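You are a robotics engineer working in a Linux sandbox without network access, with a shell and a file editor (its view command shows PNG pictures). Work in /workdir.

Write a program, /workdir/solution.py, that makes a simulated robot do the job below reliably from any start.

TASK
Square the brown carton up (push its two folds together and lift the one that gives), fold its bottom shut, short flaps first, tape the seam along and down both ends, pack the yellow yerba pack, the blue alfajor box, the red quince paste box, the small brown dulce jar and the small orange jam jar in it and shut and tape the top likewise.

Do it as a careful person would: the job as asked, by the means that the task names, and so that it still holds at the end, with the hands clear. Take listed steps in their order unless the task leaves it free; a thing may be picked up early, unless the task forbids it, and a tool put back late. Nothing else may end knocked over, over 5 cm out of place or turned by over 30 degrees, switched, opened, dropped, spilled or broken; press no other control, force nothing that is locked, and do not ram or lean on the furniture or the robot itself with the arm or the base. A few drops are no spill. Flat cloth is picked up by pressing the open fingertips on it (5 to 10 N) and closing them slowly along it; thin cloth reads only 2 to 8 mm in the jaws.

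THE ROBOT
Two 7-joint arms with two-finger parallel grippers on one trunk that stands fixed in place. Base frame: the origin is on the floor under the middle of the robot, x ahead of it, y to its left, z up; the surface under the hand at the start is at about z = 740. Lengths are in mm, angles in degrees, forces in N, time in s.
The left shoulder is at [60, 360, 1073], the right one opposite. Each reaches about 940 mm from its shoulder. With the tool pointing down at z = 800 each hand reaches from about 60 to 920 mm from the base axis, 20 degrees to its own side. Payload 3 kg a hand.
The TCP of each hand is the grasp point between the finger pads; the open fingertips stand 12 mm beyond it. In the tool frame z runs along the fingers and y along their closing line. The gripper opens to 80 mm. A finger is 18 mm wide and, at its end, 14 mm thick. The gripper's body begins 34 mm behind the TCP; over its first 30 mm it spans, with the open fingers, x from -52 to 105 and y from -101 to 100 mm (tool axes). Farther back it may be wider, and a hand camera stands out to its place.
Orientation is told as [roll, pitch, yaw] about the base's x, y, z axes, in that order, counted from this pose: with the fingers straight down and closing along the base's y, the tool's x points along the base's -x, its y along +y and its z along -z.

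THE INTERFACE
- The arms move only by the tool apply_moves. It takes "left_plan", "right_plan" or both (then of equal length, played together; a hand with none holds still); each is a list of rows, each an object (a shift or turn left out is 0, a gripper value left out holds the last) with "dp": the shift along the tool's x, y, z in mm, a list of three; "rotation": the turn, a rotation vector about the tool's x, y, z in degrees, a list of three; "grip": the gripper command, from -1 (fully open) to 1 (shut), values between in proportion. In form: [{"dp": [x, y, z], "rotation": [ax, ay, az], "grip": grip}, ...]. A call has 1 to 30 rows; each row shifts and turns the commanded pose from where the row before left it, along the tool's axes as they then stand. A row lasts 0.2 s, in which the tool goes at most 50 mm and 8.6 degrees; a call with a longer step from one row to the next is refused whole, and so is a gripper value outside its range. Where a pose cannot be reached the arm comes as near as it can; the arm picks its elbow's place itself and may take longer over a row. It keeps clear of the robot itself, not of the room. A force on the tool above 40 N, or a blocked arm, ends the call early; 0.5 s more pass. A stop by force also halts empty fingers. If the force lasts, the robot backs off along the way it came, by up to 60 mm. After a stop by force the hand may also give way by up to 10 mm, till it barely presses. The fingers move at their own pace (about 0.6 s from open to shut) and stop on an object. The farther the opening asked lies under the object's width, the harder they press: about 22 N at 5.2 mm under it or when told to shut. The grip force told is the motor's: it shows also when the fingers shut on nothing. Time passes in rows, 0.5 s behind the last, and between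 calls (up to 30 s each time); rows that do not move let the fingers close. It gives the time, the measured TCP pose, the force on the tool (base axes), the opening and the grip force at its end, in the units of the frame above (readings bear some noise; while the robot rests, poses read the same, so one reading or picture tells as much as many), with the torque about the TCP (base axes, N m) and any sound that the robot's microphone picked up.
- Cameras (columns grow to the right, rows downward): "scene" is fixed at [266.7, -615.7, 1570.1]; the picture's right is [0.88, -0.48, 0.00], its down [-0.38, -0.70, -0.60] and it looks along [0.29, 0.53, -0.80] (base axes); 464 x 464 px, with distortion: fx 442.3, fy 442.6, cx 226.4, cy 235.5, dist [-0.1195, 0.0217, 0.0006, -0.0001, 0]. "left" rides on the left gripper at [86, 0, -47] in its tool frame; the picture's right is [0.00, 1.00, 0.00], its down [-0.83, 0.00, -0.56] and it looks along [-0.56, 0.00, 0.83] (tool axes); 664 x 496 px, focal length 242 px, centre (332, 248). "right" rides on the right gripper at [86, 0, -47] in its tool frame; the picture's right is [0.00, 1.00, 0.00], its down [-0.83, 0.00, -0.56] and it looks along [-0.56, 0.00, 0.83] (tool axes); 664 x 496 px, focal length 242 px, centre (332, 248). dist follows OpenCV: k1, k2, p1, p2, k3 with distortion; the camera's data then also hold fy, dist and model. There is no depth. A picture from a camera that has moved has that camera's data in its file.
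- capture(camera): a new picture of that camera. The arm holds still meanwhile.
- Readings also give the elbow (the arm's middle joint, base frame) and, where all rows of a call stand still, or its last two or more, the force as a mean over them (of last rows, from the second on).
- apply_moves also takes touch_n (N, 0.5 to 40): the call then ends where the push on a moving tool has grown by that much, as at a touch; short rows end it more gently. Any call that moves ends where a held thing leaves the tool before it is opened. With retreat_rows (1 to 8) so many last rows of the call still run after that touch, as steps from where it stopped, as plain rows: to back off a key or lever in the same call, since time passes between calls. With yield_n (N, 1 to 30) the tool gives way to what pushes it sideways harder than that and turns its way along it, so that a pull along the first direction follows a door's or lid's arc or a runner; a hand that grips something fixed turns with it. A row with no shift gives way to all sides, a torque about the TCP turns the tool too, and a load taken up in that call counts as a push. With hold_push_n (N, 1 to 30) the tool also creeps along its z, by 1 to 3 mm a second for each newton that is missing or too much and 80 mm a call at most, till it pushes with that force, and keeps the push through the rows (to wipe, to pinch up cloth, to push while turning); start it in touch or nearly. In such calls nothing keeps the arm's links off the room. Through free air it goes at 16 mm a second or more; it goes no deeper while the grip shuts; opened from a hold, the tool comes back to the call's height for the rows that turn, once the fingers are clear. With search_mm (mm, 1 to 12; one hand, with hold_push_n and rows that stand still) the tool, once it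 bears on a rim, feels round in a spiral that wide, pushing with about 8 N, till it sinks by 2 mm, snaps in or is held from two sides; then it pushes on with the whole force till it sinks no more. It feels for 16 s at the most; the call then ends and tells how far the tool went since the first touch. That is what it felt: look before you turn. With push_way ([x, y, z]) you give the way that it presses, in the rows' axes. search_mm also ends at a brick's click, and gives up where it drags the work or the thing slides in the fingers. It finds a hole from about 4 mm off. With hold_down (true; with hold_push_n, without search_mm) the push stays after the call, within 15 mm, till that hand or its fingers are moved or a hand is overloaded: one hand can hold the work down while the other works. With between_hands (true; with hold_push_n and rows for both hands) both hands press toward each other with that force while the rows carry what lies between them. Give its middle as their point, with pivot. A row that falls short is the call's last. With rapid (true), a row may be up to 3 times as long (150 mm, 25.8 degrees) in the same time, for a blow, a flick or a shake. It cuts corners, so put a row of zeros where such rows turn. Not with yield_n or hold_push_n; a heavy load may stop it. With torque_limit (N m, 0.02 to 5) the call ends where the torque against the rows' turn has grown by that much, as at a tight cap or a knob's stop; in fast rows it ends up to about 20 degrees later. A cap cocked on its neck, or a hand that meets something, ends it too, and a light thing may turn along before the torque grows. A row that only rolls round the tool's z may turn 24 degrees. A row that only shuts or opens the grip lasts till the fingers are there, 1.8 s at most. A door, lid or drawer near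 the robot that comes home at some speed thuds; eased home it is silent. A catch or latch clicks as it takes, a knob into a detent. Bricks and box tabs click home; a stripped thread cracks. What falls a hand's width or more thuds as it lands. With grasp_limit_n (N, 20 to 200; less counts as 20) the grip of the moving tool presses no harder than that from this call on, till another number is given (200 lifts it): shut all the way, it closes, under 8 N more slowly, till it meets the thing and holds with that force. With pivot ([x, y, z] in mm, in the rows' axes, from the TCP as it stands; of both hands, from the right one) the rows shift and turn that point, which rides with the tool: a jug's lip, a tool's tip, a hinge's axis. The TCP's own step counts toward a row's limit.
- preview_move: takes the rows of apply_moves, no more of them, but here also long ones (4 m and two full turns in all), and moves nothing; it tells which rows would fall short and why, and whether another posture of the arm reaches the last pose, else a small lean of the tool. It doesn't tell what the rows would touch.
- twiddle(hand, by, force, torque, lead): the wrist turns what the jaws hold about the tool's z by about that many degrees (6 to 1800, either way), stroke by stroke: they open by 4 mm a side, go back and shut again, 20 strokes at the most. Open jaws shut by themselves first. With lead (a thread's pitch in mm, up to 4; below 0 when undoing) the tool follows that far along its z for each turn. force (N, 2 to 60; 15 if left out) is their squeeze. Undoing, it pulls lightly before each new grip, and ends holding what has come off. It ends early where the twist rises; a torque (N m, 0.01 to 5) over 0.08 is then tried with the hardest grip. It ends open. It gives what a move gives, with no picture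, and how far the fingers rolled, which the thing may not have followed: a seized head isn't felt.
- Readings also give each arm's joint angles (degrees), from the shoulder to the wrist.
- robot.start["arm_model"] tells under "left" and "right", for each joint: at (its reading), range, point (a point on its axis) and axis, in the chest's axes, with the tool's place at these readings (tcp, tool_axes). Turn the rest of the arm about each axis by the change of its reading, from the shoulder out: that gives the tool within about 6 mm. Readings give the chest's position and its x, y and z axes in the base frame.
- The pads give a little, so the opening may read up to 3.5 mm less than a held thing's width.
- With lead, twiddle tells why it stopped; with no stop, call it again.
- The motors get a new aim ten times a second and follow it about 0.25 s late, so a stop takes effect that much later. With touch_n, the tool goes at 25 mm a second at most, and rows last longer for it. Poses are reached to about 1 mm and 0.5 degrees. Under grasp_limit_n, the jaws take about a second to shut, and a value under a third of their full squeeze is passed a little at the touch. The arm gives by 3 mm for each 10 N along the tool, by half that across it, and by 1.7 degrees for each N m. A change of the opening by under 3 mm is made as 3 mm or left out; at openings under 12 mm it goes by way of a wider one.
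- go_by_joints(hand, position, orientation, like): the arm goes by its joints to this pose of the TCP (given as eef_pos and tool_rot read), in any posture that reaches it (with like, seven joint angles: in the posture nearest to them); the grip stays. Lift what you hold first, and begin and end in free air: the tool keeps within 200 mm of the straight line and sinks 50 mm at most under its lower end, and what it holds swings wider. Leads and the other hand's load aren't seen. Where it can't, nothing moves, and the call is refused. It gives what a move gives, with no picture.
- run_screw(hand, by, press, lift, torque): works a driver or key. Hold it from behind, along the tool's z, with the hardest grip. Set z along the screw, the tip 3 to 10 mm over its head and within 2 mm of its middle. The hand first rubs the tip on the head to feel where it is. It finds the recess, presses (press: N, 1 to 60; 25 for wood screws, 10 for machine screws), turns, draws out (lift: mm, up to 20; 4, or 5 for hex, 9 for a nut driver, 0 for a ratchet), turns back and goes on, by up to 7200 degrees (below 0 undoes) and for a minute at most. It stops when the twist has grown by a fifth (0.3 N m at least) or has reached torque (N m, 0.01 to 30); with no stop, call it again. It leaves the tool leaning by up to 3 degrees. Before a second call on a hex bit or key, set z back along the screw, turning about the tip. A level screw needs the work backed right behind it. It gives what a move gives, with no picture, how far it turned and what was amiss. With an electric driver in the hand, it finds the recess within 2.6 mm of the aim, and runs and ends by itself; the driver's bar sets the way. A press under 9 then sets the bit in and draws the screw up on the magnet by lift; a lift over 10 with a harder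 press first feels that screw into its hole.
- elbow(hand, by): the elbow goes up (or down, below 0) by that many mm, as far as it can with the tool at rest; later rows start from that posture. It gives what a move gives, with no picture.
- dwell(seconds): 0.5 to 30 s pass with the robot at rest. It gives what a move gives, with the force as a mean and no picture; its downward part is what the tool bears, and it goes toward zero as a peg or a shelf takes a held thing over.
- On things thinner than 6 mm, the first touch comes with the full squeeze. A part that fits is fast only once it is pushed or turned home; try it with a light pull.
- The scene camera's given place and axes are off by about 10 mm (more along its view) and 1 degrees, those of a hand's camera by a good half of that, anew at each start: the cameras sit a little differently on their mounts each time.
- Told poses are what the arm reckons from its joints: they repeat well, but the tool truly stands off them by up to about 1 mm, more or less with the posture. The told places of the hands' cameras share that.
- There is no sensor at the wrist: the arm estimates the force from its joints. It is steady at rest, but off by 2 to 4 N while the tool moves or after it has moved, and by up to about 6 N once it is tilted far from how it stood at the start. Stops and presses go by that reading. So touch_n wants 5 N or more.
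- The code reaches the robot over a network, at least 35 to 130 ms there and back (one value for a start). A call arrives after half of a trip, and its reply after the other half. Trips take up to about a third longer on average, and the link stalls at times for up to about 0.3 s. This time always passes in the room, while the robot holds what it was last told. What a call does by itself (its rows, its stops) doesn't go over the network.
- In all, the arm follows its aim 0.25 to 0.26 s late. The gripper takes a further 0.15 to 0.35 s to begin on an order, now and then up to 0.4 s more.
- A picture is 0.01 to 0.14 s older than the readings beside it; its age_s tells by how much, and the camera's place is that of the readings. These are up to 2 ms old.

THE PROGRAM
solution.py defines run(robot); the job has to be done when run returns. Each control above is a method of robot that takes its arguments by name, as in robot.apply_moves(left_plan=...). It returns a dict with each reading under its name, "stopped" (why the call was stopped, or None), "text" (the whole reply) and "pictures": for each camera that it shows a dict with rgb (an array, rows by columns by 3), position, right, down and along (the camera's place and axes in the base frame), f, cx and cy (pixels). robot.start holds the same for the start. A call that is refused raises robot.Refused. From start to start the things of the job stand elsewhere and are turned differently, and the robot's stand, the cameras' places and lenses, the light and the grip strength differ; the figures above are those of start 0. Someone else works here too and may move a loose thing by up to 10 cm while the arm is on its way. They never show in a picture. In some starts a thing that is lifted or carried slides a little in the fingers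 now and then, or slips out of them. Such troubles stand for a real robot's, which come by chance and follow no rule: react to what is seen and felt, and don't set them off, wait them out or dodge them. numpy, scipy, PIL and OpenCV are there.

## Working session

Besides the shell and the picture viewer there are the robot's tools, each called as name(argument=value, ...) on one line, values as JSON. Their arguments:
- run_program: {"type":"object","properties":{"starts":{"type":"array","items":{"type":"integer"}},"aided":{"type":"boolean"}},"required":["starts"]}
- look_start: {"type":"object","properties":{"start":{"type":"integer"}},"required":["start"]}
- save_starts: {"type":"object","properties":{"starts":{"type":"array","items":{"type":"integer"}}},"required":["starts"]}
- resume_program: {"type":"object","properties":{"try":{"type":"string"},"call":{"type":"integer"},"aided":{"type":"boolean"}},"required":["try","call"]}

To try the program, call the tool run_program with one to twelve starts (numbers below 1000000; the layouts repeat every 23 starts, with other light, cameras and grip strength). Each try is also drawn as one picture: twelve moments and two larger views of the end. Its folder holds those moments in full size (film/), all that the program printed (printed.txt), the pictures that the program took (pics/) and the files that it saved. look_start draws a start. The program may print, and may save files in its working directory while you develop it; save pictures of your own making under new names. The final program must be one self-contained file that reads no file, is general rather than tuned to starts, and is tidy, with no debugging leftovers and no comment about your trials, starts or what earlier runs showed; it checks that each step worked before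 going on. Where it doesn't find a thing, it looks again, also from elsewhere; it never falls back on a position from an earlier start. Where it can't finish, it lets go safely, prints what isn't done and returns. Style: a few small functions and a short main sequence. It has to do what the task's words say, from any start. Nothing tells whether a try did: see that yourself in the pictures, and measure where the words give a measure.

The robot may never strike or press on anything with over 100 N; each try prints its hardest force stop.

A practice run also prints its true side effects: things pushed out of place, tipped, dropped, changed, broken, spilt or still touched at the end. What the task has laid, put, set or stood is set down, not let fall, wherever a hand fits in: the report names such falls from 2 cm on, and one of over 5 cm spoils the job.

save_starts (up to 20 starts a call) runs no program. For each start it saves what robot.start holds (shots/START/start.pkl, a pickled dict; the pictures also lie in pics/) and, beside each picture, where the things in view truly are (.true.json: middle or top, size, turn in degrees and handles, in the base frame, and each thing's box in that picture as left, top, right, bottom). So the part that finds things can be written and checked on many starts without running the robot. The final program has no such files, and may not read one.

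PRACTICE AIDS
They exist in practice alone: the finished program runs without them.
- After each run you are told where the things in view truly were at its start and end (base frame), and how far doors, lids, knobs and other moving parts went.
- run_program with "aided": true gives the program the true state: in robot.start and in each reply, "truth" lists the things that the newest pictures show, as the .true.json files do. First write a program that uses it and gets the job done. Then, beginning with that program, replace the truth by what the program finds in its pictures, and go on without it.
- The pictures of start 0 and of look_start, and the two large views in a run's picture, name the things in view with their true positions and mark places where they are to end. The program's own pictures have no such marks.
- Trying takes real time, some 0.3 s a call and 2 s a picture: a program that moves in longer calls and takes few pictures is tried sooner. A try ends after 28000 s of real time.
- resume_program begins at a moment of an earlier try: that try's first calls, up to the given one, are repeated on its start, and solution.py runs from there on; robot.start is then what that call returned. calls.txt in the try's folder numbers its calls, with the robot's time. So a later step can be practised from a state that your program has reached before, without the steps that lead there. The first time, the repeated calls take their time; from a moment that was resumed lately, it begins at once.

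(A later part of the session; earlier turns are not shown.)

```bash
cd /workdir/dev; wc -l src/*.py; cat src/a_base.py
```

```text
  444 src/a_base.py
  210 src/b_cam.py
   70 src/c_things.py
  150 src/d_scene.py
  211 src/e_plans.py
  470 src/f_steps.py
  120 src/x_dev.py
 1675 total
import re

import cv2
import numpy as np
from scipy.optimize import least_squares
from scipy.spatial.transform import Rotation

HANDS = ('left', 'right')


class Trouble(Exception):
    """A step did not work."""


def require(condition, complaint):
    if not condition:
        raise Trouble(complaint)


# ---------------------------------------------------------------- poses (4 x 4, mm and degrees)

def shift(x=0.0, y=0.0, z=0.0):
    pose = np.eye(4)
    pose[:3, 3] = x, y, z
    return pose


def spin(vector):
    pose = np.eye(4)
    pose[:3, :3] = Rotation.from_rotvec(vector, degrees=True).as_matrix()
    return pose


def rx(a): return spin([a, 0, 0])
def ry(a): return spin([0, a, 0])
def rz(a): return spin([0, 0, a])
def sin(a): return np.sin(np.radians(a))
def cos(a): return np.cos(np.radians(a))
def inv(pose): return np.linalg.inv(pose)
def norm(v): return np.linalg.norm(v, axis=-1)
def unit(v): return v / norm(v)[..., None]
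def dot(a, b): return (a * b).sum(-1)
def wrap(a, period=360): return (a + period / 2) % period - period / 2
def heading(pose): return np.degrees(np.arctan2(pose[1, 0], pose[0, 0]))
def rotvec(pose): return Rotation.from_matrix(pose[:3, :3]).as_rotvec(degrees=True)
def apply(pose, points): return np.asarray(points, float) @ pose[:3, :3].T + pose[:3, 3]
def place(x, y, z, yaw): return shift(x, y, z) @ rz(yaw)
def raised(pose, height): return shift(0, 0, height) @ pose
def apart(a, b): return norm(a[:3, 3] - b[:3, 3]) + 2 * norm(rotvec(inv(a) @ b))


DOWN = ry(180)                      # fingers down, closing along y, camera towards -x
MIRROR = np.diag([1.0, -1.0, 1.0, 1.0])


def blend(a, b, f):
    pose = a @ spin(f * rotvec(inv(a) @ b))
    pose[:3, 3] = a[:3, 3] + f * (b[:3, 3] - a[:3, 3])
    return pose


def refine(plan, step, turn):
    """Splits the legs of a plan {hand: poses} evenly, for all its hands alike."""
    out = {hand: [poses[0]] for hand, poses in plan.items()}
    for k in range(1, len(next(iter(plan.values())))):
        legs = [inv(poses[k - 1]) @ poses[k] for poses in plan.values()]
        n = int(max(max(norm(leg[:3, 3]) / step, norm(rotvec(leg)) / turn) for leg in legs)) + 1
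        for hand, poses in plan.items():
            out[hand] += [blend(poses[k - 1], poses[k], i / n) for i in range(1, n + 1)]
    return out


def pair(frames, poses):
    """The left hand takes these poses in these frames, the right one their mirror images."""
    frames = frames if isinstance(frames, list) else [frames] * len(poses)
    return {'left': [f @ p for f, p in zip(frames, poses)],
            'right': [f @ MIRROR @ p @ MIRROR for f, p in zip(frames, poses)]}


def part(plan, start, stop=None):
    return {hand: poses[start:stop] for hand, poses in plan.items()}


def at(frame, strokes):
    """Puts strokes, which are pairs of a step length and a plan, into a frame."""
    return [(step, {hand: [frame @ pose for pose in poses] for hand, poses in plan.items()}) for step, plan in strokes]


def joined(strokes):
    plan = {hand: [pose for _, plan in strokes for pose in plan.get(hand, ())] for hand in HANDS}
    return {hand: poses for hand, poses in plan.items() if poses}


# ---------------------------------------------------------------- the arms

SHOULDER = np.array([60.0, -360.0, 1073.0])         # of the right arm; the left is its mirror image
LOW = np.array([-164, -99, -164, 6, -164, -33, -209.0])
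HIGH = np.array([164, 99, 164, 174, 164, 179, 119.0])
AXES = [2, 1, 2, 1, 2, 1, 2]                        # of the joints, each in its own frame
OFFSETS = (0, 0), (0, 0), (0, 0), (82.5, 316), (-82.5, 384), (0, 0), (-88, 207)     # x and z from the joint before
# balls (x, y, z, radius) that cover the arm, each in the frame of a joint, and those of the hand in the tool's frame
ARM_LINKS = [0, 0, 2, 2, 3, 3, 4, 4, 4, 4, 4, 5, 5]
ARM_BALLS = np.array([(0, 80, 0, 75), (0, -80, 0, 75), (0, 0, 156, 62), (0, 0, 236, 62), (0, 50, 0, 62),
                      (0, -50, 0, 62), (0, 0, -320, 58), (0, 0, -250, 58), (2, 62, -158, 38), (2, 64, -85, 46),
                      (2, 78, 0, 53), (0, -24, -19, 52), (-81, 0, -36, 48)], float)
HAND_BALLS = np.array([(0, 0, -193, 46), (0, 0, -132, 45), (86, 0, -70, 21), (50, 0, -88, 14), (-35, 0, -62, 18),
                       *((0, y, z, 24) for y in (-78, -39, 0, 39, 78) for z in (-57, -85)),
                       *((0, y, -8, 18) for y in (-40, 0, 40))], float)
ELBOW, FOREARM, HAND = 4, 8, len(ARM_BALLS)         # where these parts begin among all the balls


def other_hand(hand):
    return HANDS[hand == 'left']


def sided(hand, pose):
    return MIRROR @ pose @ MIRROR if hand == 'left' else pose


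def joint_frames(q):
    """The frames of the right arm's joints for rows of joint angles; the last one is the tool's."""
    frames = [shift(*SHOULDER)]
    for axis, (x, z), c, s in zip(AXES, OFFSETS, cos(q.T), sin(q.T)):
        step, a, b = np.tile(shift(x, 0, z), (len(q), 1, 1)), (axis + 1) % 3, (axis + 2) % 3
        step[:, a, a], step[:, a, b], step[:, b, a], step[:, b, b] = c, -s, s, c
        frames.append(frames[-1] @ step)
    return np.stack(frames[1:], 1)


def postures(hand, pose):
    """The joint angles that reach a pose, for many values of the last joint."""
    def angle(a, b, axis): return np.degrees(np.arctan2(dot(np.cross(a, b), axis), dot(a, b)))
    x, y, z, p = sided(hand, pose)[:3].T
    q7 = np.arange(LOW[6] + 1, HIGH[6], 3.0)
    offset = np.outer(cos(q7), x) - np.outer(sin(q7), y)
    a6 = np.cross(z, offset)
    reach = p - 207 * z + 88 * offset - SHOULDER
    r, upper, fore = norm(reach), np.hypot(316, 82.5), np.hypot(384, 82.5)
    bend1, bend2 = np.arctan2(82.5, 316), np.arctan2(82.5, 384)
    found = []
    with np.errstate(invalid='ignore'):
        q4 = 180 + np.degrees(bend1 + bend2 - np.arccos((upper ** 2 + fore ** 2 - r ** 2) / (2 * upper * fore)))
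        along = unit(reach - a6 * dot(reach, a6)[:, None])
        c = np.cos(np.arccos((fore ** 2 + r ** 2 - upper ** 2) / (2 * fore * r)) + bend2) * r / dot(reach, along)
        for sign in (1, -1):
            a5 = along * c[:, None] + sign * np.cross(a6, along) * np.sqrt(1 - c * c)[:, None]
            a4 = unit(np.cross(reach, a5))
            a3 = a5 * cos(q4)[:, None] - np.cross(a4, a5) * sin(q4)[:, None]
            for front in (1, -1):
                q1 = np.degrees(np.arctan2(front * a3[:, 1], front * a3[:, 0]))
                a2 = np.column_stack([-sin(q1), cos(q1), 0 * q1])
                found.append(np.column_stack([q1, front * np.degrees(np.arccos(a3[:, 2])), angle(a2, a4, a3), q4,
                                              angle(a4, a6, a5), angle(a5, z[None], a6), q7]))
        q = np.vstack(found)
        return q[((q > LOW) & (q < HIGH)).all(1) & (np.abs(q[:, 0]) < 115)]


def joint_courses(hand, q, poses):
    """How the arm follows poses from rows of joint angles: with the least joint motion, shying from the joints' ends."""
    course = []
    for pose in poses:
        goal = sided(hand, pose)
        for shyness in (0.5, 0):
            frames = joint_frames(q)
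            tool, axes = frames[:, -1], frames[:, range(7), :3, AXES].swapaxes(0, 1)
            rates = np.dstack([np.radians(np.cross(axes, tool[:, None, :3, 3] - frames[..., :3, 3])), axes])
            turn = np.degrees(np.cross(tool[:, :3, :3], goal[:3, :3], axis=-2).sum(-1)) / 2
            push = shyness * (np.clip(q, LOW + 16, HIGH - 16) - q)
            error = np.hstack([goal[:3, 3] - tool[:, :3, 3], turn]) - (push[..., None] * rates).sum(1)
            weights = np.linalg.solve(rates.swapaxes(1, 2) @ rates + 1e-4 * np.eye(6), error[..., None])
            q = q + push + (rates @ weights)[..., 0]
        course.append(q)
    return np.stack(course, 1)


def balls(hand, q, load=()):
    """Balls that cover an arm, its hand and the load, for any array of postures: centres and radii."""
    local = np.vstack([ARM_BALLS, HAND_BALLS, *load])
    frames = joint_frames(q.reshape(-1, 7))[:, ARM_LINKS + [6] * (len(local) - HAND)]
    side = np.array([1, -1 if hand == 'left' else 1, 1])
    local[HAND:, :3] *= side
    centres = (frames[..., :3, :3] @ local[:, :3, None])[..., 0] + frames[..., :3, 3]
    return (centres * side).reshape(*q.shape[:-1], -1, 3), local[:, 3]


def ball_gaps(centres, radii, others, sizes):
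    """The gaps between each of some balls and each of the others."""
    squares = dot(centres, centres)[..., None] + dot(others, others)[..., None, :] - 2 * centres @ others.swapaxes(-1, -2)
    return np.sqrt(np.abs(squares)) - radii[:, None] - sizes


def shoulder_gap(centres, radii):
    """How near an arm comes to its own shoulder."""
    return ball_gaps(centres[..., FOREARM:, :], radii[FOREARM:], centres[..., :2, :], radii[:2]).min((-2, -1))


def block(pose, xs, ys, zs, pad=0):
    """An obstacle: a box in the given frame, padded all round."""
    low, high = np.array([xs, ys, zs], float).T
    return inv(pose @ shift(*(low + high) / 2)), (high - low) / 2, pad


def clearance(points, radii, blocks):
    """The least gap between each row of balls and the obstacles."""
    columns = points.reshape(-1, 3).T.copy()
    gap = np.full(columns.shape[1], 1e3)
    for to_local, half, pad in blocks:
        d = np.abs(to_local[:3, :3] @ columns + to_local[:3, 3:]) - half[:, None]
        gap = np.minimum(gap, np.sqrt((np.maximum(d, 0) ** 2).sum(0)) + np.minimum(d.max(0), 0) - pad)
    return (gap.reshape(points.shape[:-1]) - radii).min(-1)


BODY = [block(np.eye(4), (-200, 140), (-450, 450), (0, 760)),
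        *(block(np.eye(4), (60, 60), (y, y), (740, 1073), 115) for y in (-360, 360))]


def timeline(strokes):
    """The poses of the hands side by side; a hand that has no part in a stroke waits."""
    line = {hand: poses[:1] for hand, poses in joined(strokes).items()}
    for _, plan in strokes:
        for hand, poses in line.items():
            poses += plan.get(hand, poses[-1:] * len(next(iter(plan.values()))))
    return refine(line, 60, 12)


def rate_courses(hand, courses, poses, blocks):
    """For each course of an arm: its margin to joint ends, jerks and obstacles, its awkwardness, and its balls."""
    centres, radii = balls(hand, courses)
    short = norm(centres[:, :, HAND] - [apply(pose, HAND_BALLS[0, :3]) for pose in poses])
    elbow = centres[:, :, ELBOW:ELBOW + 2, 2].mean(2)
    jerk = np.abs(np.diff(courses, axis=1, prepend=courses[:, :1])).max(2)
    margins = [np.minimum(courses - LOW, HIGH - courses).min(2), courses[..., 3] - 35, 36 - 0.8 * jerk, (elbow - 1000) / 4,
               40 - 4 * short, 2 * shoulder_gap(centres, radii) - 14,
               clearance(centres[:, :, ELBOW:HAND], radii[ELBOW:HAND], blocks + BODY) - 8]
    cost = (1400 - elbow.mean(1)) / 60 + 0.01 * np.abs(courses[..., :3]).sum(2).mean(1)
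    return np.min(margins, (0, 2)), cost, centres, radii


def best_courses(strokes, blocks, now=None, kept=()):
    """The arms' postures along strokes with the widest margin, also to each other: (margin, {hand: postures}).

    Only the first posture can be chosen, and not even that for the kept hands, which go on from where they are now.
    """
    courses, rated, chosen = {}, {}, {}
    for hand, poses in timeline(strokes).items():
        starts = now[hand][None] if hand in kept else postures(hand, poses[0])
        if not len(starts):
            return -99, {}
        courses[hand] = joint_courses(hand, starts[::len(starts) // 60 + 1], poses)
        rated[hand] = rate_courses(hand, courses[hand], poses, blocks)
    margins = {}
    for hand in list(courses) * len(courses):
        (margin, cost, centres, radii), other = rated[hand], other_hand(hand)
        if other in chosen:
            gaps = ball_gaps(centres, radii, rated[other][2][chosen[other]], radii)
            gaps[..., HAND:, HAND:] = 99            # how near the hands come is the strokes' own affair
            margin = np.minimum(margin, gaps.min((1, 2, 3)) - 12)
        if now:
            cost = cost + 0.012 * np.abs(courses[hand][:, 0] - now[hand]).max(1)
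        chosen[hand] = (np.minimum(margin, 17 + margin / 10) - cost).argmax()
        margins[hand] = margin[chosen[hand]]
    return min(margins.values()), {hand: courses[hand][k] for hand, k in chosen.items()}


def margin_of(hand, poses, blocks=()):
    return best_courses([(40, {hand: poses})], list(blocks))[0]


def swept(poses, local):
    """The balls that ride with a frame, at all of its poses."""
    return np.vstack([np.column_stack([apply(pose, local[:, :3]), local[:, 3]]) for pose in poses])


def least_gap(spheres, blocks):
    return clearance(spheres[:, :3], spheres[:, 3], blocks)


OUTWARD = {'left': np.array([0, 40, 15]), 'right': np.array([0, -40, 15])}


class Rig:
    """The robot: readings, straight moves and planned travel."""

    def __init__(self, robot):
        self.robot = robot
        self.load = {hand: () for hand in HANDS}
        self.read(robot.start)
        self.aim = dict(self.pose)

    def read(self, reply):
        self.reply = reply
        self.pose = {hand: shift(*reply[hand + '_eef_pos']) @ rz(yaw) @ ry(pitch) @ rx(roll) @ DOWN
                     for hand in HANDS for roll, pitch, yaw in [reply[hand + '_tool_rot']]}
        self.q, self.force, self.opening = ({hand: np.array(reply[f'{hand}_{key}'], float) for hand in HANDS}
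                                            for key in ('joint angles', 'wrist_force', 'opening'))
        return reply

    def move(self, plan, step=40, **options):
        """Follows {hand: poses} in straight legs. Returns what was heard; a touch (touch_n) ends it early."""
        heard, hitches = '', 0
        while any(plan.values()):
            path = refine({hand: [self.aim[hand], *poses] for hand, poses in plan.items()}, step, np.clip(step / 4, 2, 7))
            rows, plan = {}, part(path, 31)
            for hand, poses in part(path, 0, 31).items():
                legs = [inv(a) @ b for a, b in zip(poses, poses[1:])]
                rows[hand + '_plan'] = [{'dp': leg[:3, 3].tolist(), 'rotation': rotvec(leg).tolist()} for leg in legs]
                self.aim[hand] = poses[-1]
            reply = self.read(self.robot.apply_moves(**rows, **options))
            heard += ''.join(line for line in reply['text'].splitlines() if line.startswith('heard'))
            errors = [inv(self.aim[hand]) @ self.pose[hand] for hand in plan]
            if reply['stopped'] or any(norm(e[:3, 3]) > 18 or norm(rotvec(e)) > 8 for e in errors):
                self.aim = dict(self.pose)
                hitch = re.search(r'row (\d+).*blocked', reply['stopped'] or '')
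                if hitch and hitches < 2:           # an arm that is slow in changing its posture also counts as blocked
                    plan, hitches = part(path, int(hitch[1])), hitches + 1
                elif reply['stopped'] and 'touch_n' in options:
                    break
                else:
                    raise Trouble(reply['stopped'] or 'an arm fell short of its aim')
        return heard

    def feel(self, plan, step, force=10):
        """Moves gently, where nothing should be met."""
        self.move(plan, step, touch_n=force)
        require(not self.reply['stopped'], self.reply['stopped'])

    def follow(self, strokes):
        return ''.join(self.move(plan, step) for step, plan in strokes)

    def nudge(self, hands, offset, **options):
        """Shifts hands along the base's axes."""
        return self.move({hand: [shift(*offset) @ self.aim[hand]] for hand in hands}, **options)

    def grip(self, hands, opening, limit=200):
        rows = {hand + '_plan': [{'grip': float(np.clip(1 - opening / 40, -1, 1))}] for hand in hands}
        self.read(self.robot.apply_moves(**rows, grasp_limit_n=limit))

    def rest(self, seconds):
        self.read(self.robot.dwell(seconds=seconds))

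    def gaps(self, hand, q, blocks=()):
        """The least gaps to the obstacles and to the other arm, for rows of joint angles."""
        other = other_hand(hand)
        centres, radii = balls(hand, q, self.load[hand])
        between = ball_gaps(centres, radii, *balls(other, self.q[other], self.load[other]))
        around = clearance(centres[:, ELBOW:], radii[ELBOW:], [*blocks, *BODY])
        return np.minimum(around, shoulder_gap(centres, radii) + 15), between.min((1, 2))

    def route(self, hand, goal, blocks, distance):
        """Joint angles along a free way to the goal, if there is one: two trees grow towards each other."""
        start, rng = self.q[hand], np.random.default_rng(distance)
        ends = list(zip((start, goal), *self.gaps(hand, np.array([start, goal]), blocks)))

        def advance(a, b):
            way = np.linspace(a, b, int(np.abs(b - a).max() / 2.5) + 2)
            need = np.min([np.array(gaps)[:, None] - 3 + np.abs(way - end).max(1) / 2 for end, *gaps in ends], 0)
            free = (np.array(self.gaps(hand, way, blocks)) > np.minimum(need, [[35], [distance]])).all(0)
            return b if free.all() else way[max(free.argmin() - 2, 0)]

        trees = [[start]], [[goal]]
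        for attempt in range(1500):
            target = start + (goal - start) * rng.random() + rng.normal(0, min(attempt, 10 + attempt / 20), 7)
            target = np.clip(target, LOW + 8, HIGH - 8)
            for tree in trees[::-1] if attempt % 2 else trees:
                path = tree[norm(np.array([p[-1] for p in tree]) - target).argmin()]
                target = advance(path[-1], target)
                tree.append(path + [target])
            if norm(trees[0][-1][-1] - trees[1][-1][-1]) == 0:
                stops, way = trees[0][-1][1:] + trees[1][-1][-2::-1], [start]
                while stops:
                    k = max([0] + [k for k, stop in enumerate(stops) if advance(way[-1], stop) is stop])
                    way += list(np.linspace(way[-1], stops[k], int(np.abs(stops[k] - way[-1]).max() / 35) + 2)[1:])
                    stops = stops[k + 1:]
                return way[1:]
        return []

    def step_aside(self, hand, course, distance):
        """Takes a hand up and outwards till its arm is that far from these postures of the other arm."""
        for _ in range(5):
            if self.gaps(other_hand(hand), course)[1].min() < distance:
                self.nudge([hand], OUTWARD[hand])

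    def go_near(self, hand, q, pose, blocks):
        """Goes by the joints to a pose in the given posture, or as near to it as the other arm allows."""
        stops = joint_courses(hand, q[None], [shift(*k * OUTWARD[hand]) @ pose for k in range(7)])[0]
        for distance, nearest in ((45, 0), (70, 2), (95, 4)):
            self.step_aside(hand, self.q[other_hand(hand)][None], distance)
            goal = stops[max(np.argmax(self.gaps(hand, stops)[1] > distance), nearest)]
            way = self.route(hand, goal, blocks, distance)
            if way and all(self.hop(hand, stop) for stop in way):
                return
        raise Trouble(f'the {hand} arm finds no free way')

    def go_straight(self, hand, strokes, blocks, work):
        """Goes to where the strokes begin without a change of posture, if that suits them and the way is free."""
        ends = self.aim[hand], joined(strokes)[hand][0]
        for top in (0, *(max(end[2, 3] for end in ends) + extra for extra in (0, 70))):
            stops = [raised(end, max(top - end[2, 3], 0)) for end in ends] + [ends[1]]
            way = refine({hand: [ends[0], *stops]}, 30, 8)
            margin, courses = best_courses([(40, way)], blocks, self.q, [hand])
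            course, gaps = courses[hand], self.gaps(hand, courses[hand], blocks)[0]
            margin = min(margin, best_courses(strokes, work, {**self.q, hand: course[-1]}, [hand])[0])
            if margin > 2 and gaps.min() > min(gaps[0], gaps[-1], 25) - 5:
                self.step_aside(other_hand(hand), course, 45)
                if self.gaps(hand, course)[1].min() > 25:
                    self.move({hand: stops}, 30)
                    return True
        return False

    def travel(self, strokes, blocks, work=None, kept=(), then=()):
        """Goes round the blocks to where the strokes begin.

        The postures suit the strokes, the blocks at work and, if they can, the strokes that are to follow then.
        """
        work, plan = blocks if work is None else work, joined(strokes)
        there = [hand for hand in plan if hand in kept or self.load[hand] and self.go_straight(hand, strokes, blocks, work)]
        for kept, wanted, enough in ((there, then, 3), (there, (), -8), (kept, (), -8)):
            margin, courses = best_courses([*strokes, *wanted], work, self.q, kept)
            if margin > enough:
                break
        require(margin > -8, 'a place is out of reach')
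        for hand, poses in timeline(strokes).items():
            if other_hand(hand) not in plan:
                self.step_aside(other_hand(hand), courses[hand][:len(poses)], 45)
        first = {hand: poses[:1] for hand, poses in plan.items() if hand not in kept}
        for hand, (pose,) in first.items():
            self.go_near(hand, courses[hand][0], pose, blocks)
        self.move(first)

    def hop(self, hand, q):
        pose = sided(hand, joint_frames(q[None])[0, -1])
        r = (pose @ DOWN)[:3, :3]
        yaw = np.degrees(np.arctan2(r[1, 0], r[0, 0]))
        r = rz(-yaw)[:3, :3] @ r
        angles = [np.degrees(np.arctan2(-r[1, 2], r[1, 1])), np.degrees(np.arctan2(-r[2, 0], r[0, 0])), yaw]
        try:
            reply = self.read(self.robot.go_by_joints(hand=hand, position=pose[:3, 3].tolist(),
                                                      orientation=[float(a) for a in angles], like=q.tolist()))
        except self.robot.Refused:
            return False
        self.aim[hand] = self.pose[hand] if reply['stopped'] else pose
        if reply['stopped']:
            raise Trouble(reply['stopped'])
        return True
```

```bash
cd /workdir/dev; cat src/e_plans.py
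```

```text
# ---------------------------------------------------------------- strokes, mostly in the carton's frame

def skin(parts):
    """Balls without size all over convex parts."""
    points = [a + (b - a) * f for corners in parts for a in corners[::2] for b in corners[1::2] for f in np.linspace(0, 1, 9)]
    return np.insert(np.unique(np.round(np.array(points) / 10) * 10, axis=0), 3, 0, 1)


def drag_strokes(start, end):
    """The open right fingertips press on the flat carton and draw it along."""
    way = [blend(start, end, f) @ shift(0, -80, 22) @ DOWN for f in np.linspace(0, 1, 5)]
    return [(25, {'right': [raised(way[0], 90), raised(way[0], 12)]}), (2, {'right': way[:1]}), (10, {'right': way[1:]}),
            (40, {'right': [raised(way[-1], 90)]})]


def slid(angle):
    return 60 * (1 - cos(min(angle, 90)))


def stop_pose(angle, gap=0, up=0):
    """The edges of both left fingertips against the fold that stays on the table."""
    lean = max(3, angle - 58)
    return shift(0, 120 - slid(angle) + gap, 1.9 + 22 * sin(lean) + up) @ rx(-lean) @ rz(-90) @ DOWN @ shift(9, 0, -12)


def straddle(angle, gap=0, up=0):
    """The outer finger of the open right hand behind the fold that rises, the inner one over the wall next to it."""
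    press = np.interp(angle, (45, 75, 90, 110, 150), (0.5, 3, 5, 4, -1))
    height = 160 * sin(max(angle, 2)) + 3.5 - press + up
    return shift(0, -120 - slid(angle) - 160 * cos(angle) - gap, height) @ rx(8) @ DOWN @ shift(0, 40, -12)


def squaring_strokes(start):
    """Both folds are pushed together and one is lifted; then the right hand takes it past square, so that it stays."""
    def both(*stations): return {'left': [stop_pose(*s) for s in stations], 'right': [straddle(*s) for s in stations]}
    push = [(a, np.interp(a, (0, 2, 6, 15, 30, 60), (-1, -7, -8, -5, -3, 0))) for a in (0, 2, 6, 15, 30, 45, 60, 75, 85, 93)]
    return at(shift(0, slid(start)), [
        (25, both((start, 12, 100), (start, 12, 14))), (5, both((start, 12), *(s for s in push if s[0] >= start))),
        (20, {'left': [stop_pose(93, 25, 25), stop_pose(80, 70, 130), stop_pose(70, 150, 230)]}),
        (6, {'right': [straddle(a) for a in (100, 110, 122)]}), (2.5, {'right': [straddle(a) for a in (127, 132)]}),
        (8, {'right': [straddle(a, 0, 2.5) for a in (120, 110, 100, 90)] + [straddle(80, 0, 8), straddle(75, 10, 12)]}),
        (40, {'right': [straddle(75, 10, 110)]})])


def turning_strokes(start, end, size, contact, roll, turn):
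    """The fingertips of both hands clamp a box of this size, carry it while turning it about y, and set it down."""
    def clamp(*stations):
        frames = [blend(start, end, f) @ shift(*apply(shift(0, 0, z) @ ry(turn * f), (0, 0, contact))) for f, z, _ in stations]
        return pair(frames, [shift(0, size[1] / 2 + gap + 9 * abs(sin(lean))) @ ry(roll + turn * f) @ rx(lean - 90) @ rz(90)
                             @ DOWN @ shift(0, 0, -12) for f, _, gap in stations for lean in [14 * cos(roll + turn * f)]])
    first, top, last = size[2] / 2, np.hypot(size[0], size[2]) / 2 + 15, size[0 if turn == 90 else 2] / 2
    near, away, press = clamp((0, first, 22)), clamp((1, last - 1, 22)), -4.5
    return [(40, {hand: [raised(near[hand][0], 130), *near[hand]] for hand in HANDS}), (8, clamp((0, first, 6))),
            (3, clamp((0, first, press))), (15, clamp((0, top, press))),
            (20, clamp(*((f, top, press) for f in np.linspace(0, 1, 13)), (1, last + 8, press))),
            (3, clamp((1, last - 1, press))), (6, away), (40, {hand: [raised(away[hand][0], 130)] for hand in HANDS})]


def standing_up_strokes(tube, angle, end):
    start = tube @ shift(0, -115 * cos(angle) / sin(angle))
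    return turning_strokes(start, end @ rz(-90), (260, 247, 167), 32, -45, 90)


def flipping_strokes():
    return turning_strokes(np.eye(4), np.eye(4), (247, 167, 184), 25, -180, 180)


def shifting_strokes(start, end, diagonal=1, camera=0):
    """The open fingers of both hands close in on two opposite corners, and slide the shut carton along."""
    def cage(*stations):
        return {hand: [blend(start, end, f) @ rz(yaw) @ place(123.5 * diagonal, 83.5, BOTTOM_UP - 10 + up, 90 - 45 * diagonal)
                       @ place(gap - 31, 0, 0, camera + yaw) @ DOWN for f, gap, up in stations] for hand, yaw in zip(HANDS, (0, 180))}
    return [(25, cage((0, 25, 100), (0, 25, 0))), (6, cage((0, 1.5, 0))),
            (12, cage(*((f, 1.5, 0) for f in np.linspace(0, 1, 9)))), (20, cage((1, 25, 0), (1, 25, 100)))]


def sliding_strokes(start, end, height, camera):
    """The left hand pinches a standing long flap and slides the carton along."""
    way = [blend(start, end, f) @ shift(0, 81.75, height + 62) @ rz(camera) @ DOWN for f in np.linspace(0, 1, 9)]
    return [(20, {'left': [raised(way[0], 70), way[0]]}), (15, {'left': way[1:]}), (30, {'left': [raised(way[-1], 70)]})]


def on_flap(half, hinge, r, angle, across=0):
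    """A point on the outside of the flap that is hinged at y = half and folded in by the angle."""
    return shift(across, half, hinge) @ rx(angle) @ shift(0, 2, r) @ rx(-angle)


def end_push(r, angle, lean, height, across, yaw, pitch):
    """The inner finger of the open hand on the short flap at the end to which y points."""
    tip = on_flap(121.5, height - 2, r, angle, across) @ rx(-lean)
    return tip @ shift(0, 50) @ rz(yaw) @ ry(pitch) @ DOWN @ shift(0, 0, -11)


def bridge(angle):
    """The outer finger of the open hand on a short top flap, the other one reaching over the middle."""
    return on_flap(121.5, UPRIGHT - 2, 70 + max(angle, 0) / 30, angle, -50) @ shift(0, -41 - angle / 15) @ ry(6) @ DOWN @ shift(8, 0, -11)


def side_push(r, angle, height, lean):
    """Both fingertips on the left long flap."""
    edge = np.interp(angle, (30, 90), (9, -7))
    return on_flap(81.75, height + 2, r, angle) @ rx(-lean) @ rz(-90) @ DOWN @ shift(edge, 0, -11)


def bottom_ends_strokes():
    """The short bottom flaps go far in, so that they stay down by themselves."""
    stations = ((60, -30, 30), (55, 0, 30), (55, 30, 30), (48, 50, 30), (48, 70, 30), (48, 90, 30), (45, 120, 30),
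                (42, 130, 25), (38, 140, 20), (35, 150, 15))
    way = [end_push(*station, BOTTOM_UP, -10, 180, 0) for station in stations]
    return [(25, pair(rz(-90), [raised(way[0], 110), way[0]])), (6, pair(rz(-90), way[1:])),
            (1, pair(rz(-90), [shift(0, 2.5) @ way[-1]])),
            (10, pair(rz(-90), way[-2:4:-1] + [shift(0, 30, 110) @ way[3]]))]


def bottom_sides_strokes():
    way = [side_push(r, a, BOTTOM_UP, 30) for r, a in ((60, -30), (55, 0), (55, 30), (52, 60), (48, 80), (48, 91))]
    return [(25, pair(np.eye(4), [raised(way[0], 90), way[0]])), (7, pair(np.eye(4), way[1:])),
            (12, pair(np.eye(4), way[-2:1:-1] + [shift(0, 50, 90) @ way[2]]))]


def spreading_strokes():
    """Fingertips inside the long top flaps bend them outwards."""
    def inside(angle):
        return shift(0, 81.75, UPRIGHT + 2) @ rx(-angle) @ shift(0, -2, 58) @ rx(angle - 18) @ rz(-90) @ DOWN @ shift(-9, 0, -12)
    return [(20, pair(np.eye(4), [shift(0, 80, 90) @ inside(-12), raised(inside(-12), 50), inside(-12)])),
            (7, pair(np.eye(4), [inside(a) for a in np.linspace(0, 68, 6)])),
            (15, pair(np.eye(4), [inside(34), inside(5), raised(inside(5), 90)]))]


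def top_ends_strokes():
    """The left hand folds the far short flap and comes down on the near one, which the right hand folds and leaves."""
    stations = ((-18, -18, 66, -20), (0, 0, 66, -20), (20, 20, 64, -16), (40, 40, 60, -10), (40, 70, 52, -3),
                (40, 97, 45, 4), (65, 97, 45, 4), (88, 97, 45, 4))
    plan = {'left': [rz(-90) @ bridge(far) for far, *_ in stations],
            'right': [rz(90) @ end_push(r, near, lean, UPRIGHT, -5, 0, -10) for _, near, r, lean in stations]}
    return [(20, {hand: [raised(poses[0], 70), poses[0]] for hand, poses in plan.items()}), (7, part(plan, 1)),
            (10, {'right': [shift(*d) @ plan['right'][-1] for d in ((-10, -5, 30), (-20, -55, 75), (-20, -150, 115))]})]


def top_sides_strokes():
    """The right long flap takes the short ones over from the left hand, which then folds the other long flap.

    The fingertips rub down the flaps as they push, which keeps the carton from sliding away.
    """
    def pushes(lean, *stations): return [side_push(r, angle, UPRIGHT, lean) for r, angle in stations]
    def back(lean): return pushes(lean, (48, 70), (48, 50), (48, 30)) + [shift(0, 60, 100) @ side_push(58, 20, UPRIGHT, lean)]
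    fold = (72, -50), (75, -30), (72, -10), (66, 10), (61, 30), (58, 45), (54, 70), (48, 89)
    right, left, held = [rz(180) @ pose for pose in pushes(42, *fold)], pushes(25, *fold), rz(-90) @ bridge(88)
    return [(25, {'right': [shift(0, -20, 90) @ right[0], right[0]]}), (8, {'right': right[1:6]}),
            (12, {'left': [shift(0, 10, 50) @ held, shift(0, 80, 130) @ held, raised(left[0], 90)]}), (8, {'right': right[6:]}),
            (8, {'left': left}), (12, {'left': back(25), 'right': [rz(180) @ pose for pose in back(42)]})]


# the hand leans so that the handle lies against its camera; the roll's weight would turn the gun in the fingers otherwise
GUN_GRASP = shift(-38, -17, 29) @ ry(-19) @ DOWN
GUN_BALLS = np.array([(-138, -17, 29, 20), (-100, -17, 29, 20), (35, 9, 29, 60), (95, -20, 29, 42), (135, -42, 29, 36)], float)


def taping_strokes(height, press=0, longer=0):
    """The gun's roller goes up the far end, along the seam and down the near end, where the blade cuts the tape.

    On the ends the aim goes ever deeper, because the handle gives way in the fingers. The open left fingertips
    hold both long flaps down: first ahead of the gun and then, having let it by, behind it.
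    """
    def gun(*stations):
        return {'right': [shift(x, 0, height + 3.75 + z) @ ry(90 - tilt) @ rx(90) @ shift(-141.5 - longer, 50.5, -29) @ GUN_GRASP
                          for x, z, tilt in stations]}

    def hold(*stations): return {'left': [shift(x, y, height + z) @ DOWN for x, y, z in stations]}
    return [*at(shift(-90, -150, 30), [(25, gun((150, 40, 0)))]), (25, hold((-80, 0, 100), (-80, 0, 70))), (8, hold((-80, 0, 7.75))),
            (20, gun((150, 40, 0), (150, -42, 0))), (6, gun((126 - press, -42, 0), (118 - press, -6, 0))),
            (5, gun((118, 5, 0), (117, 21, 0), (108, 21, 0))), (1.5, gun((108, 2, 0))),
            (8, hold((-80, 0, 7.75))), (8, gun((102, 9.5, 0), (40, 9.5, 0))),
            (20, hold((-80, 0, 55), (-80, 0, 100), (-60, 190, 110))), (10, gun((-90, 8.5, 30), (-112, 5, 55))),
            (25, hold((60, 190, 110), (60, 50, 60), (60, 0, 35))), (8, hold((60, 0, 7.75))),
            (5, gun((-124, 5, 62), (-140, 3, 65), (-138, -8, 65))), (6, gun((-122, -12, 65), (-114, -40, 65))),
            (4, gun((-113, -42, 45))), (10, gun((-165, -40, 42), (-175, 30, 42))), (20, hold((60, 0, 35), (40, 60, 100)))]


# where each good is let down (x, tilt); how it may be held (y, pitch, side); from where to where the shut fingers then
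# shove it (x, z, tilt), and how far they open to press it against the end
BOX_HOLDS = ((-8, 12, -1), (-8, 12, 1), (0, 25, -1), (0, 25, 1))
PACKING = {'yerba pack': ((-38, -22), BOX_HOLDS, ((0, 46, 0), (-12, 46, -8)), 80),
           'alfajor box': ((24, 10), ((18, 25, -1), (-18, -5, 1), (5, 17, -1), *BOX_HOLDS[:2]), ((-24, 52, -10), (14, 51, 0)), 66),
           'quince box': ((-24, -10), BOX_HOLDS, ((10, 41, 0), (-12, 41, 0)), 0),
           'dulce jar': ((15, 0), ((30, 25, -1), (-30, -5, 1)), (), 0),
           'jam jar': ((15, 0), ((-30, -5, -1), (30, 25, 1)), (), 0)}
WALL_HOLDS = {-1: (26, 25, -1), 1: (-26, -5, 1)}
GRIP_DEPTH = 5


def slot(x, z, tilt, y, pitch, side):
    """The left hand in the carton, closing along it, with its camera to the side and the fingers swung to x by the tilt."""
    return shift(x, y * side, z) @ ry(-tilt) @ rz(-90 * side) @ ry(pitch) @ DOWN


def packing_strokes(name, hold):
    (x, tilt), (_, _, width, height) = PACKING[name][0], GOODS[name]
    z = 3.5 + (height - GRIP_DEPTH) * cos(tilt) + width / 2 * abs(sin(tilt))
    entry = [(0, 120)] if tilt else [(0, 145), (x, 125)]       # the hand's body is between the short flaps by then
    return [(20, {'left': [slot(*station, 0, *hold) for station in [(0, 290), *entry]] + [slot(x, z + 14, tilt, *hold)]}),
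            (3, {'left': [slot(x, z - 4, tilt, *hold)]}), (15, {'left': [slot(x / 2, height + 40, 0, *hold)]}),
            (30, {'left': [slot(0, 120, 0, *hold), slot(0, 270, 0, 0, 18, hold[2])]})]


def shoving_strokes(name, hold):
    behind, against = PACKING[name][2]
    way = [slot(*station, *hold) for station in ((behind[0], GOODS[name][3] + 30, behind[2]), behind, against)]
    return [(10, {'left': way[:2]}), (5, {'left': way[2:]})]
```

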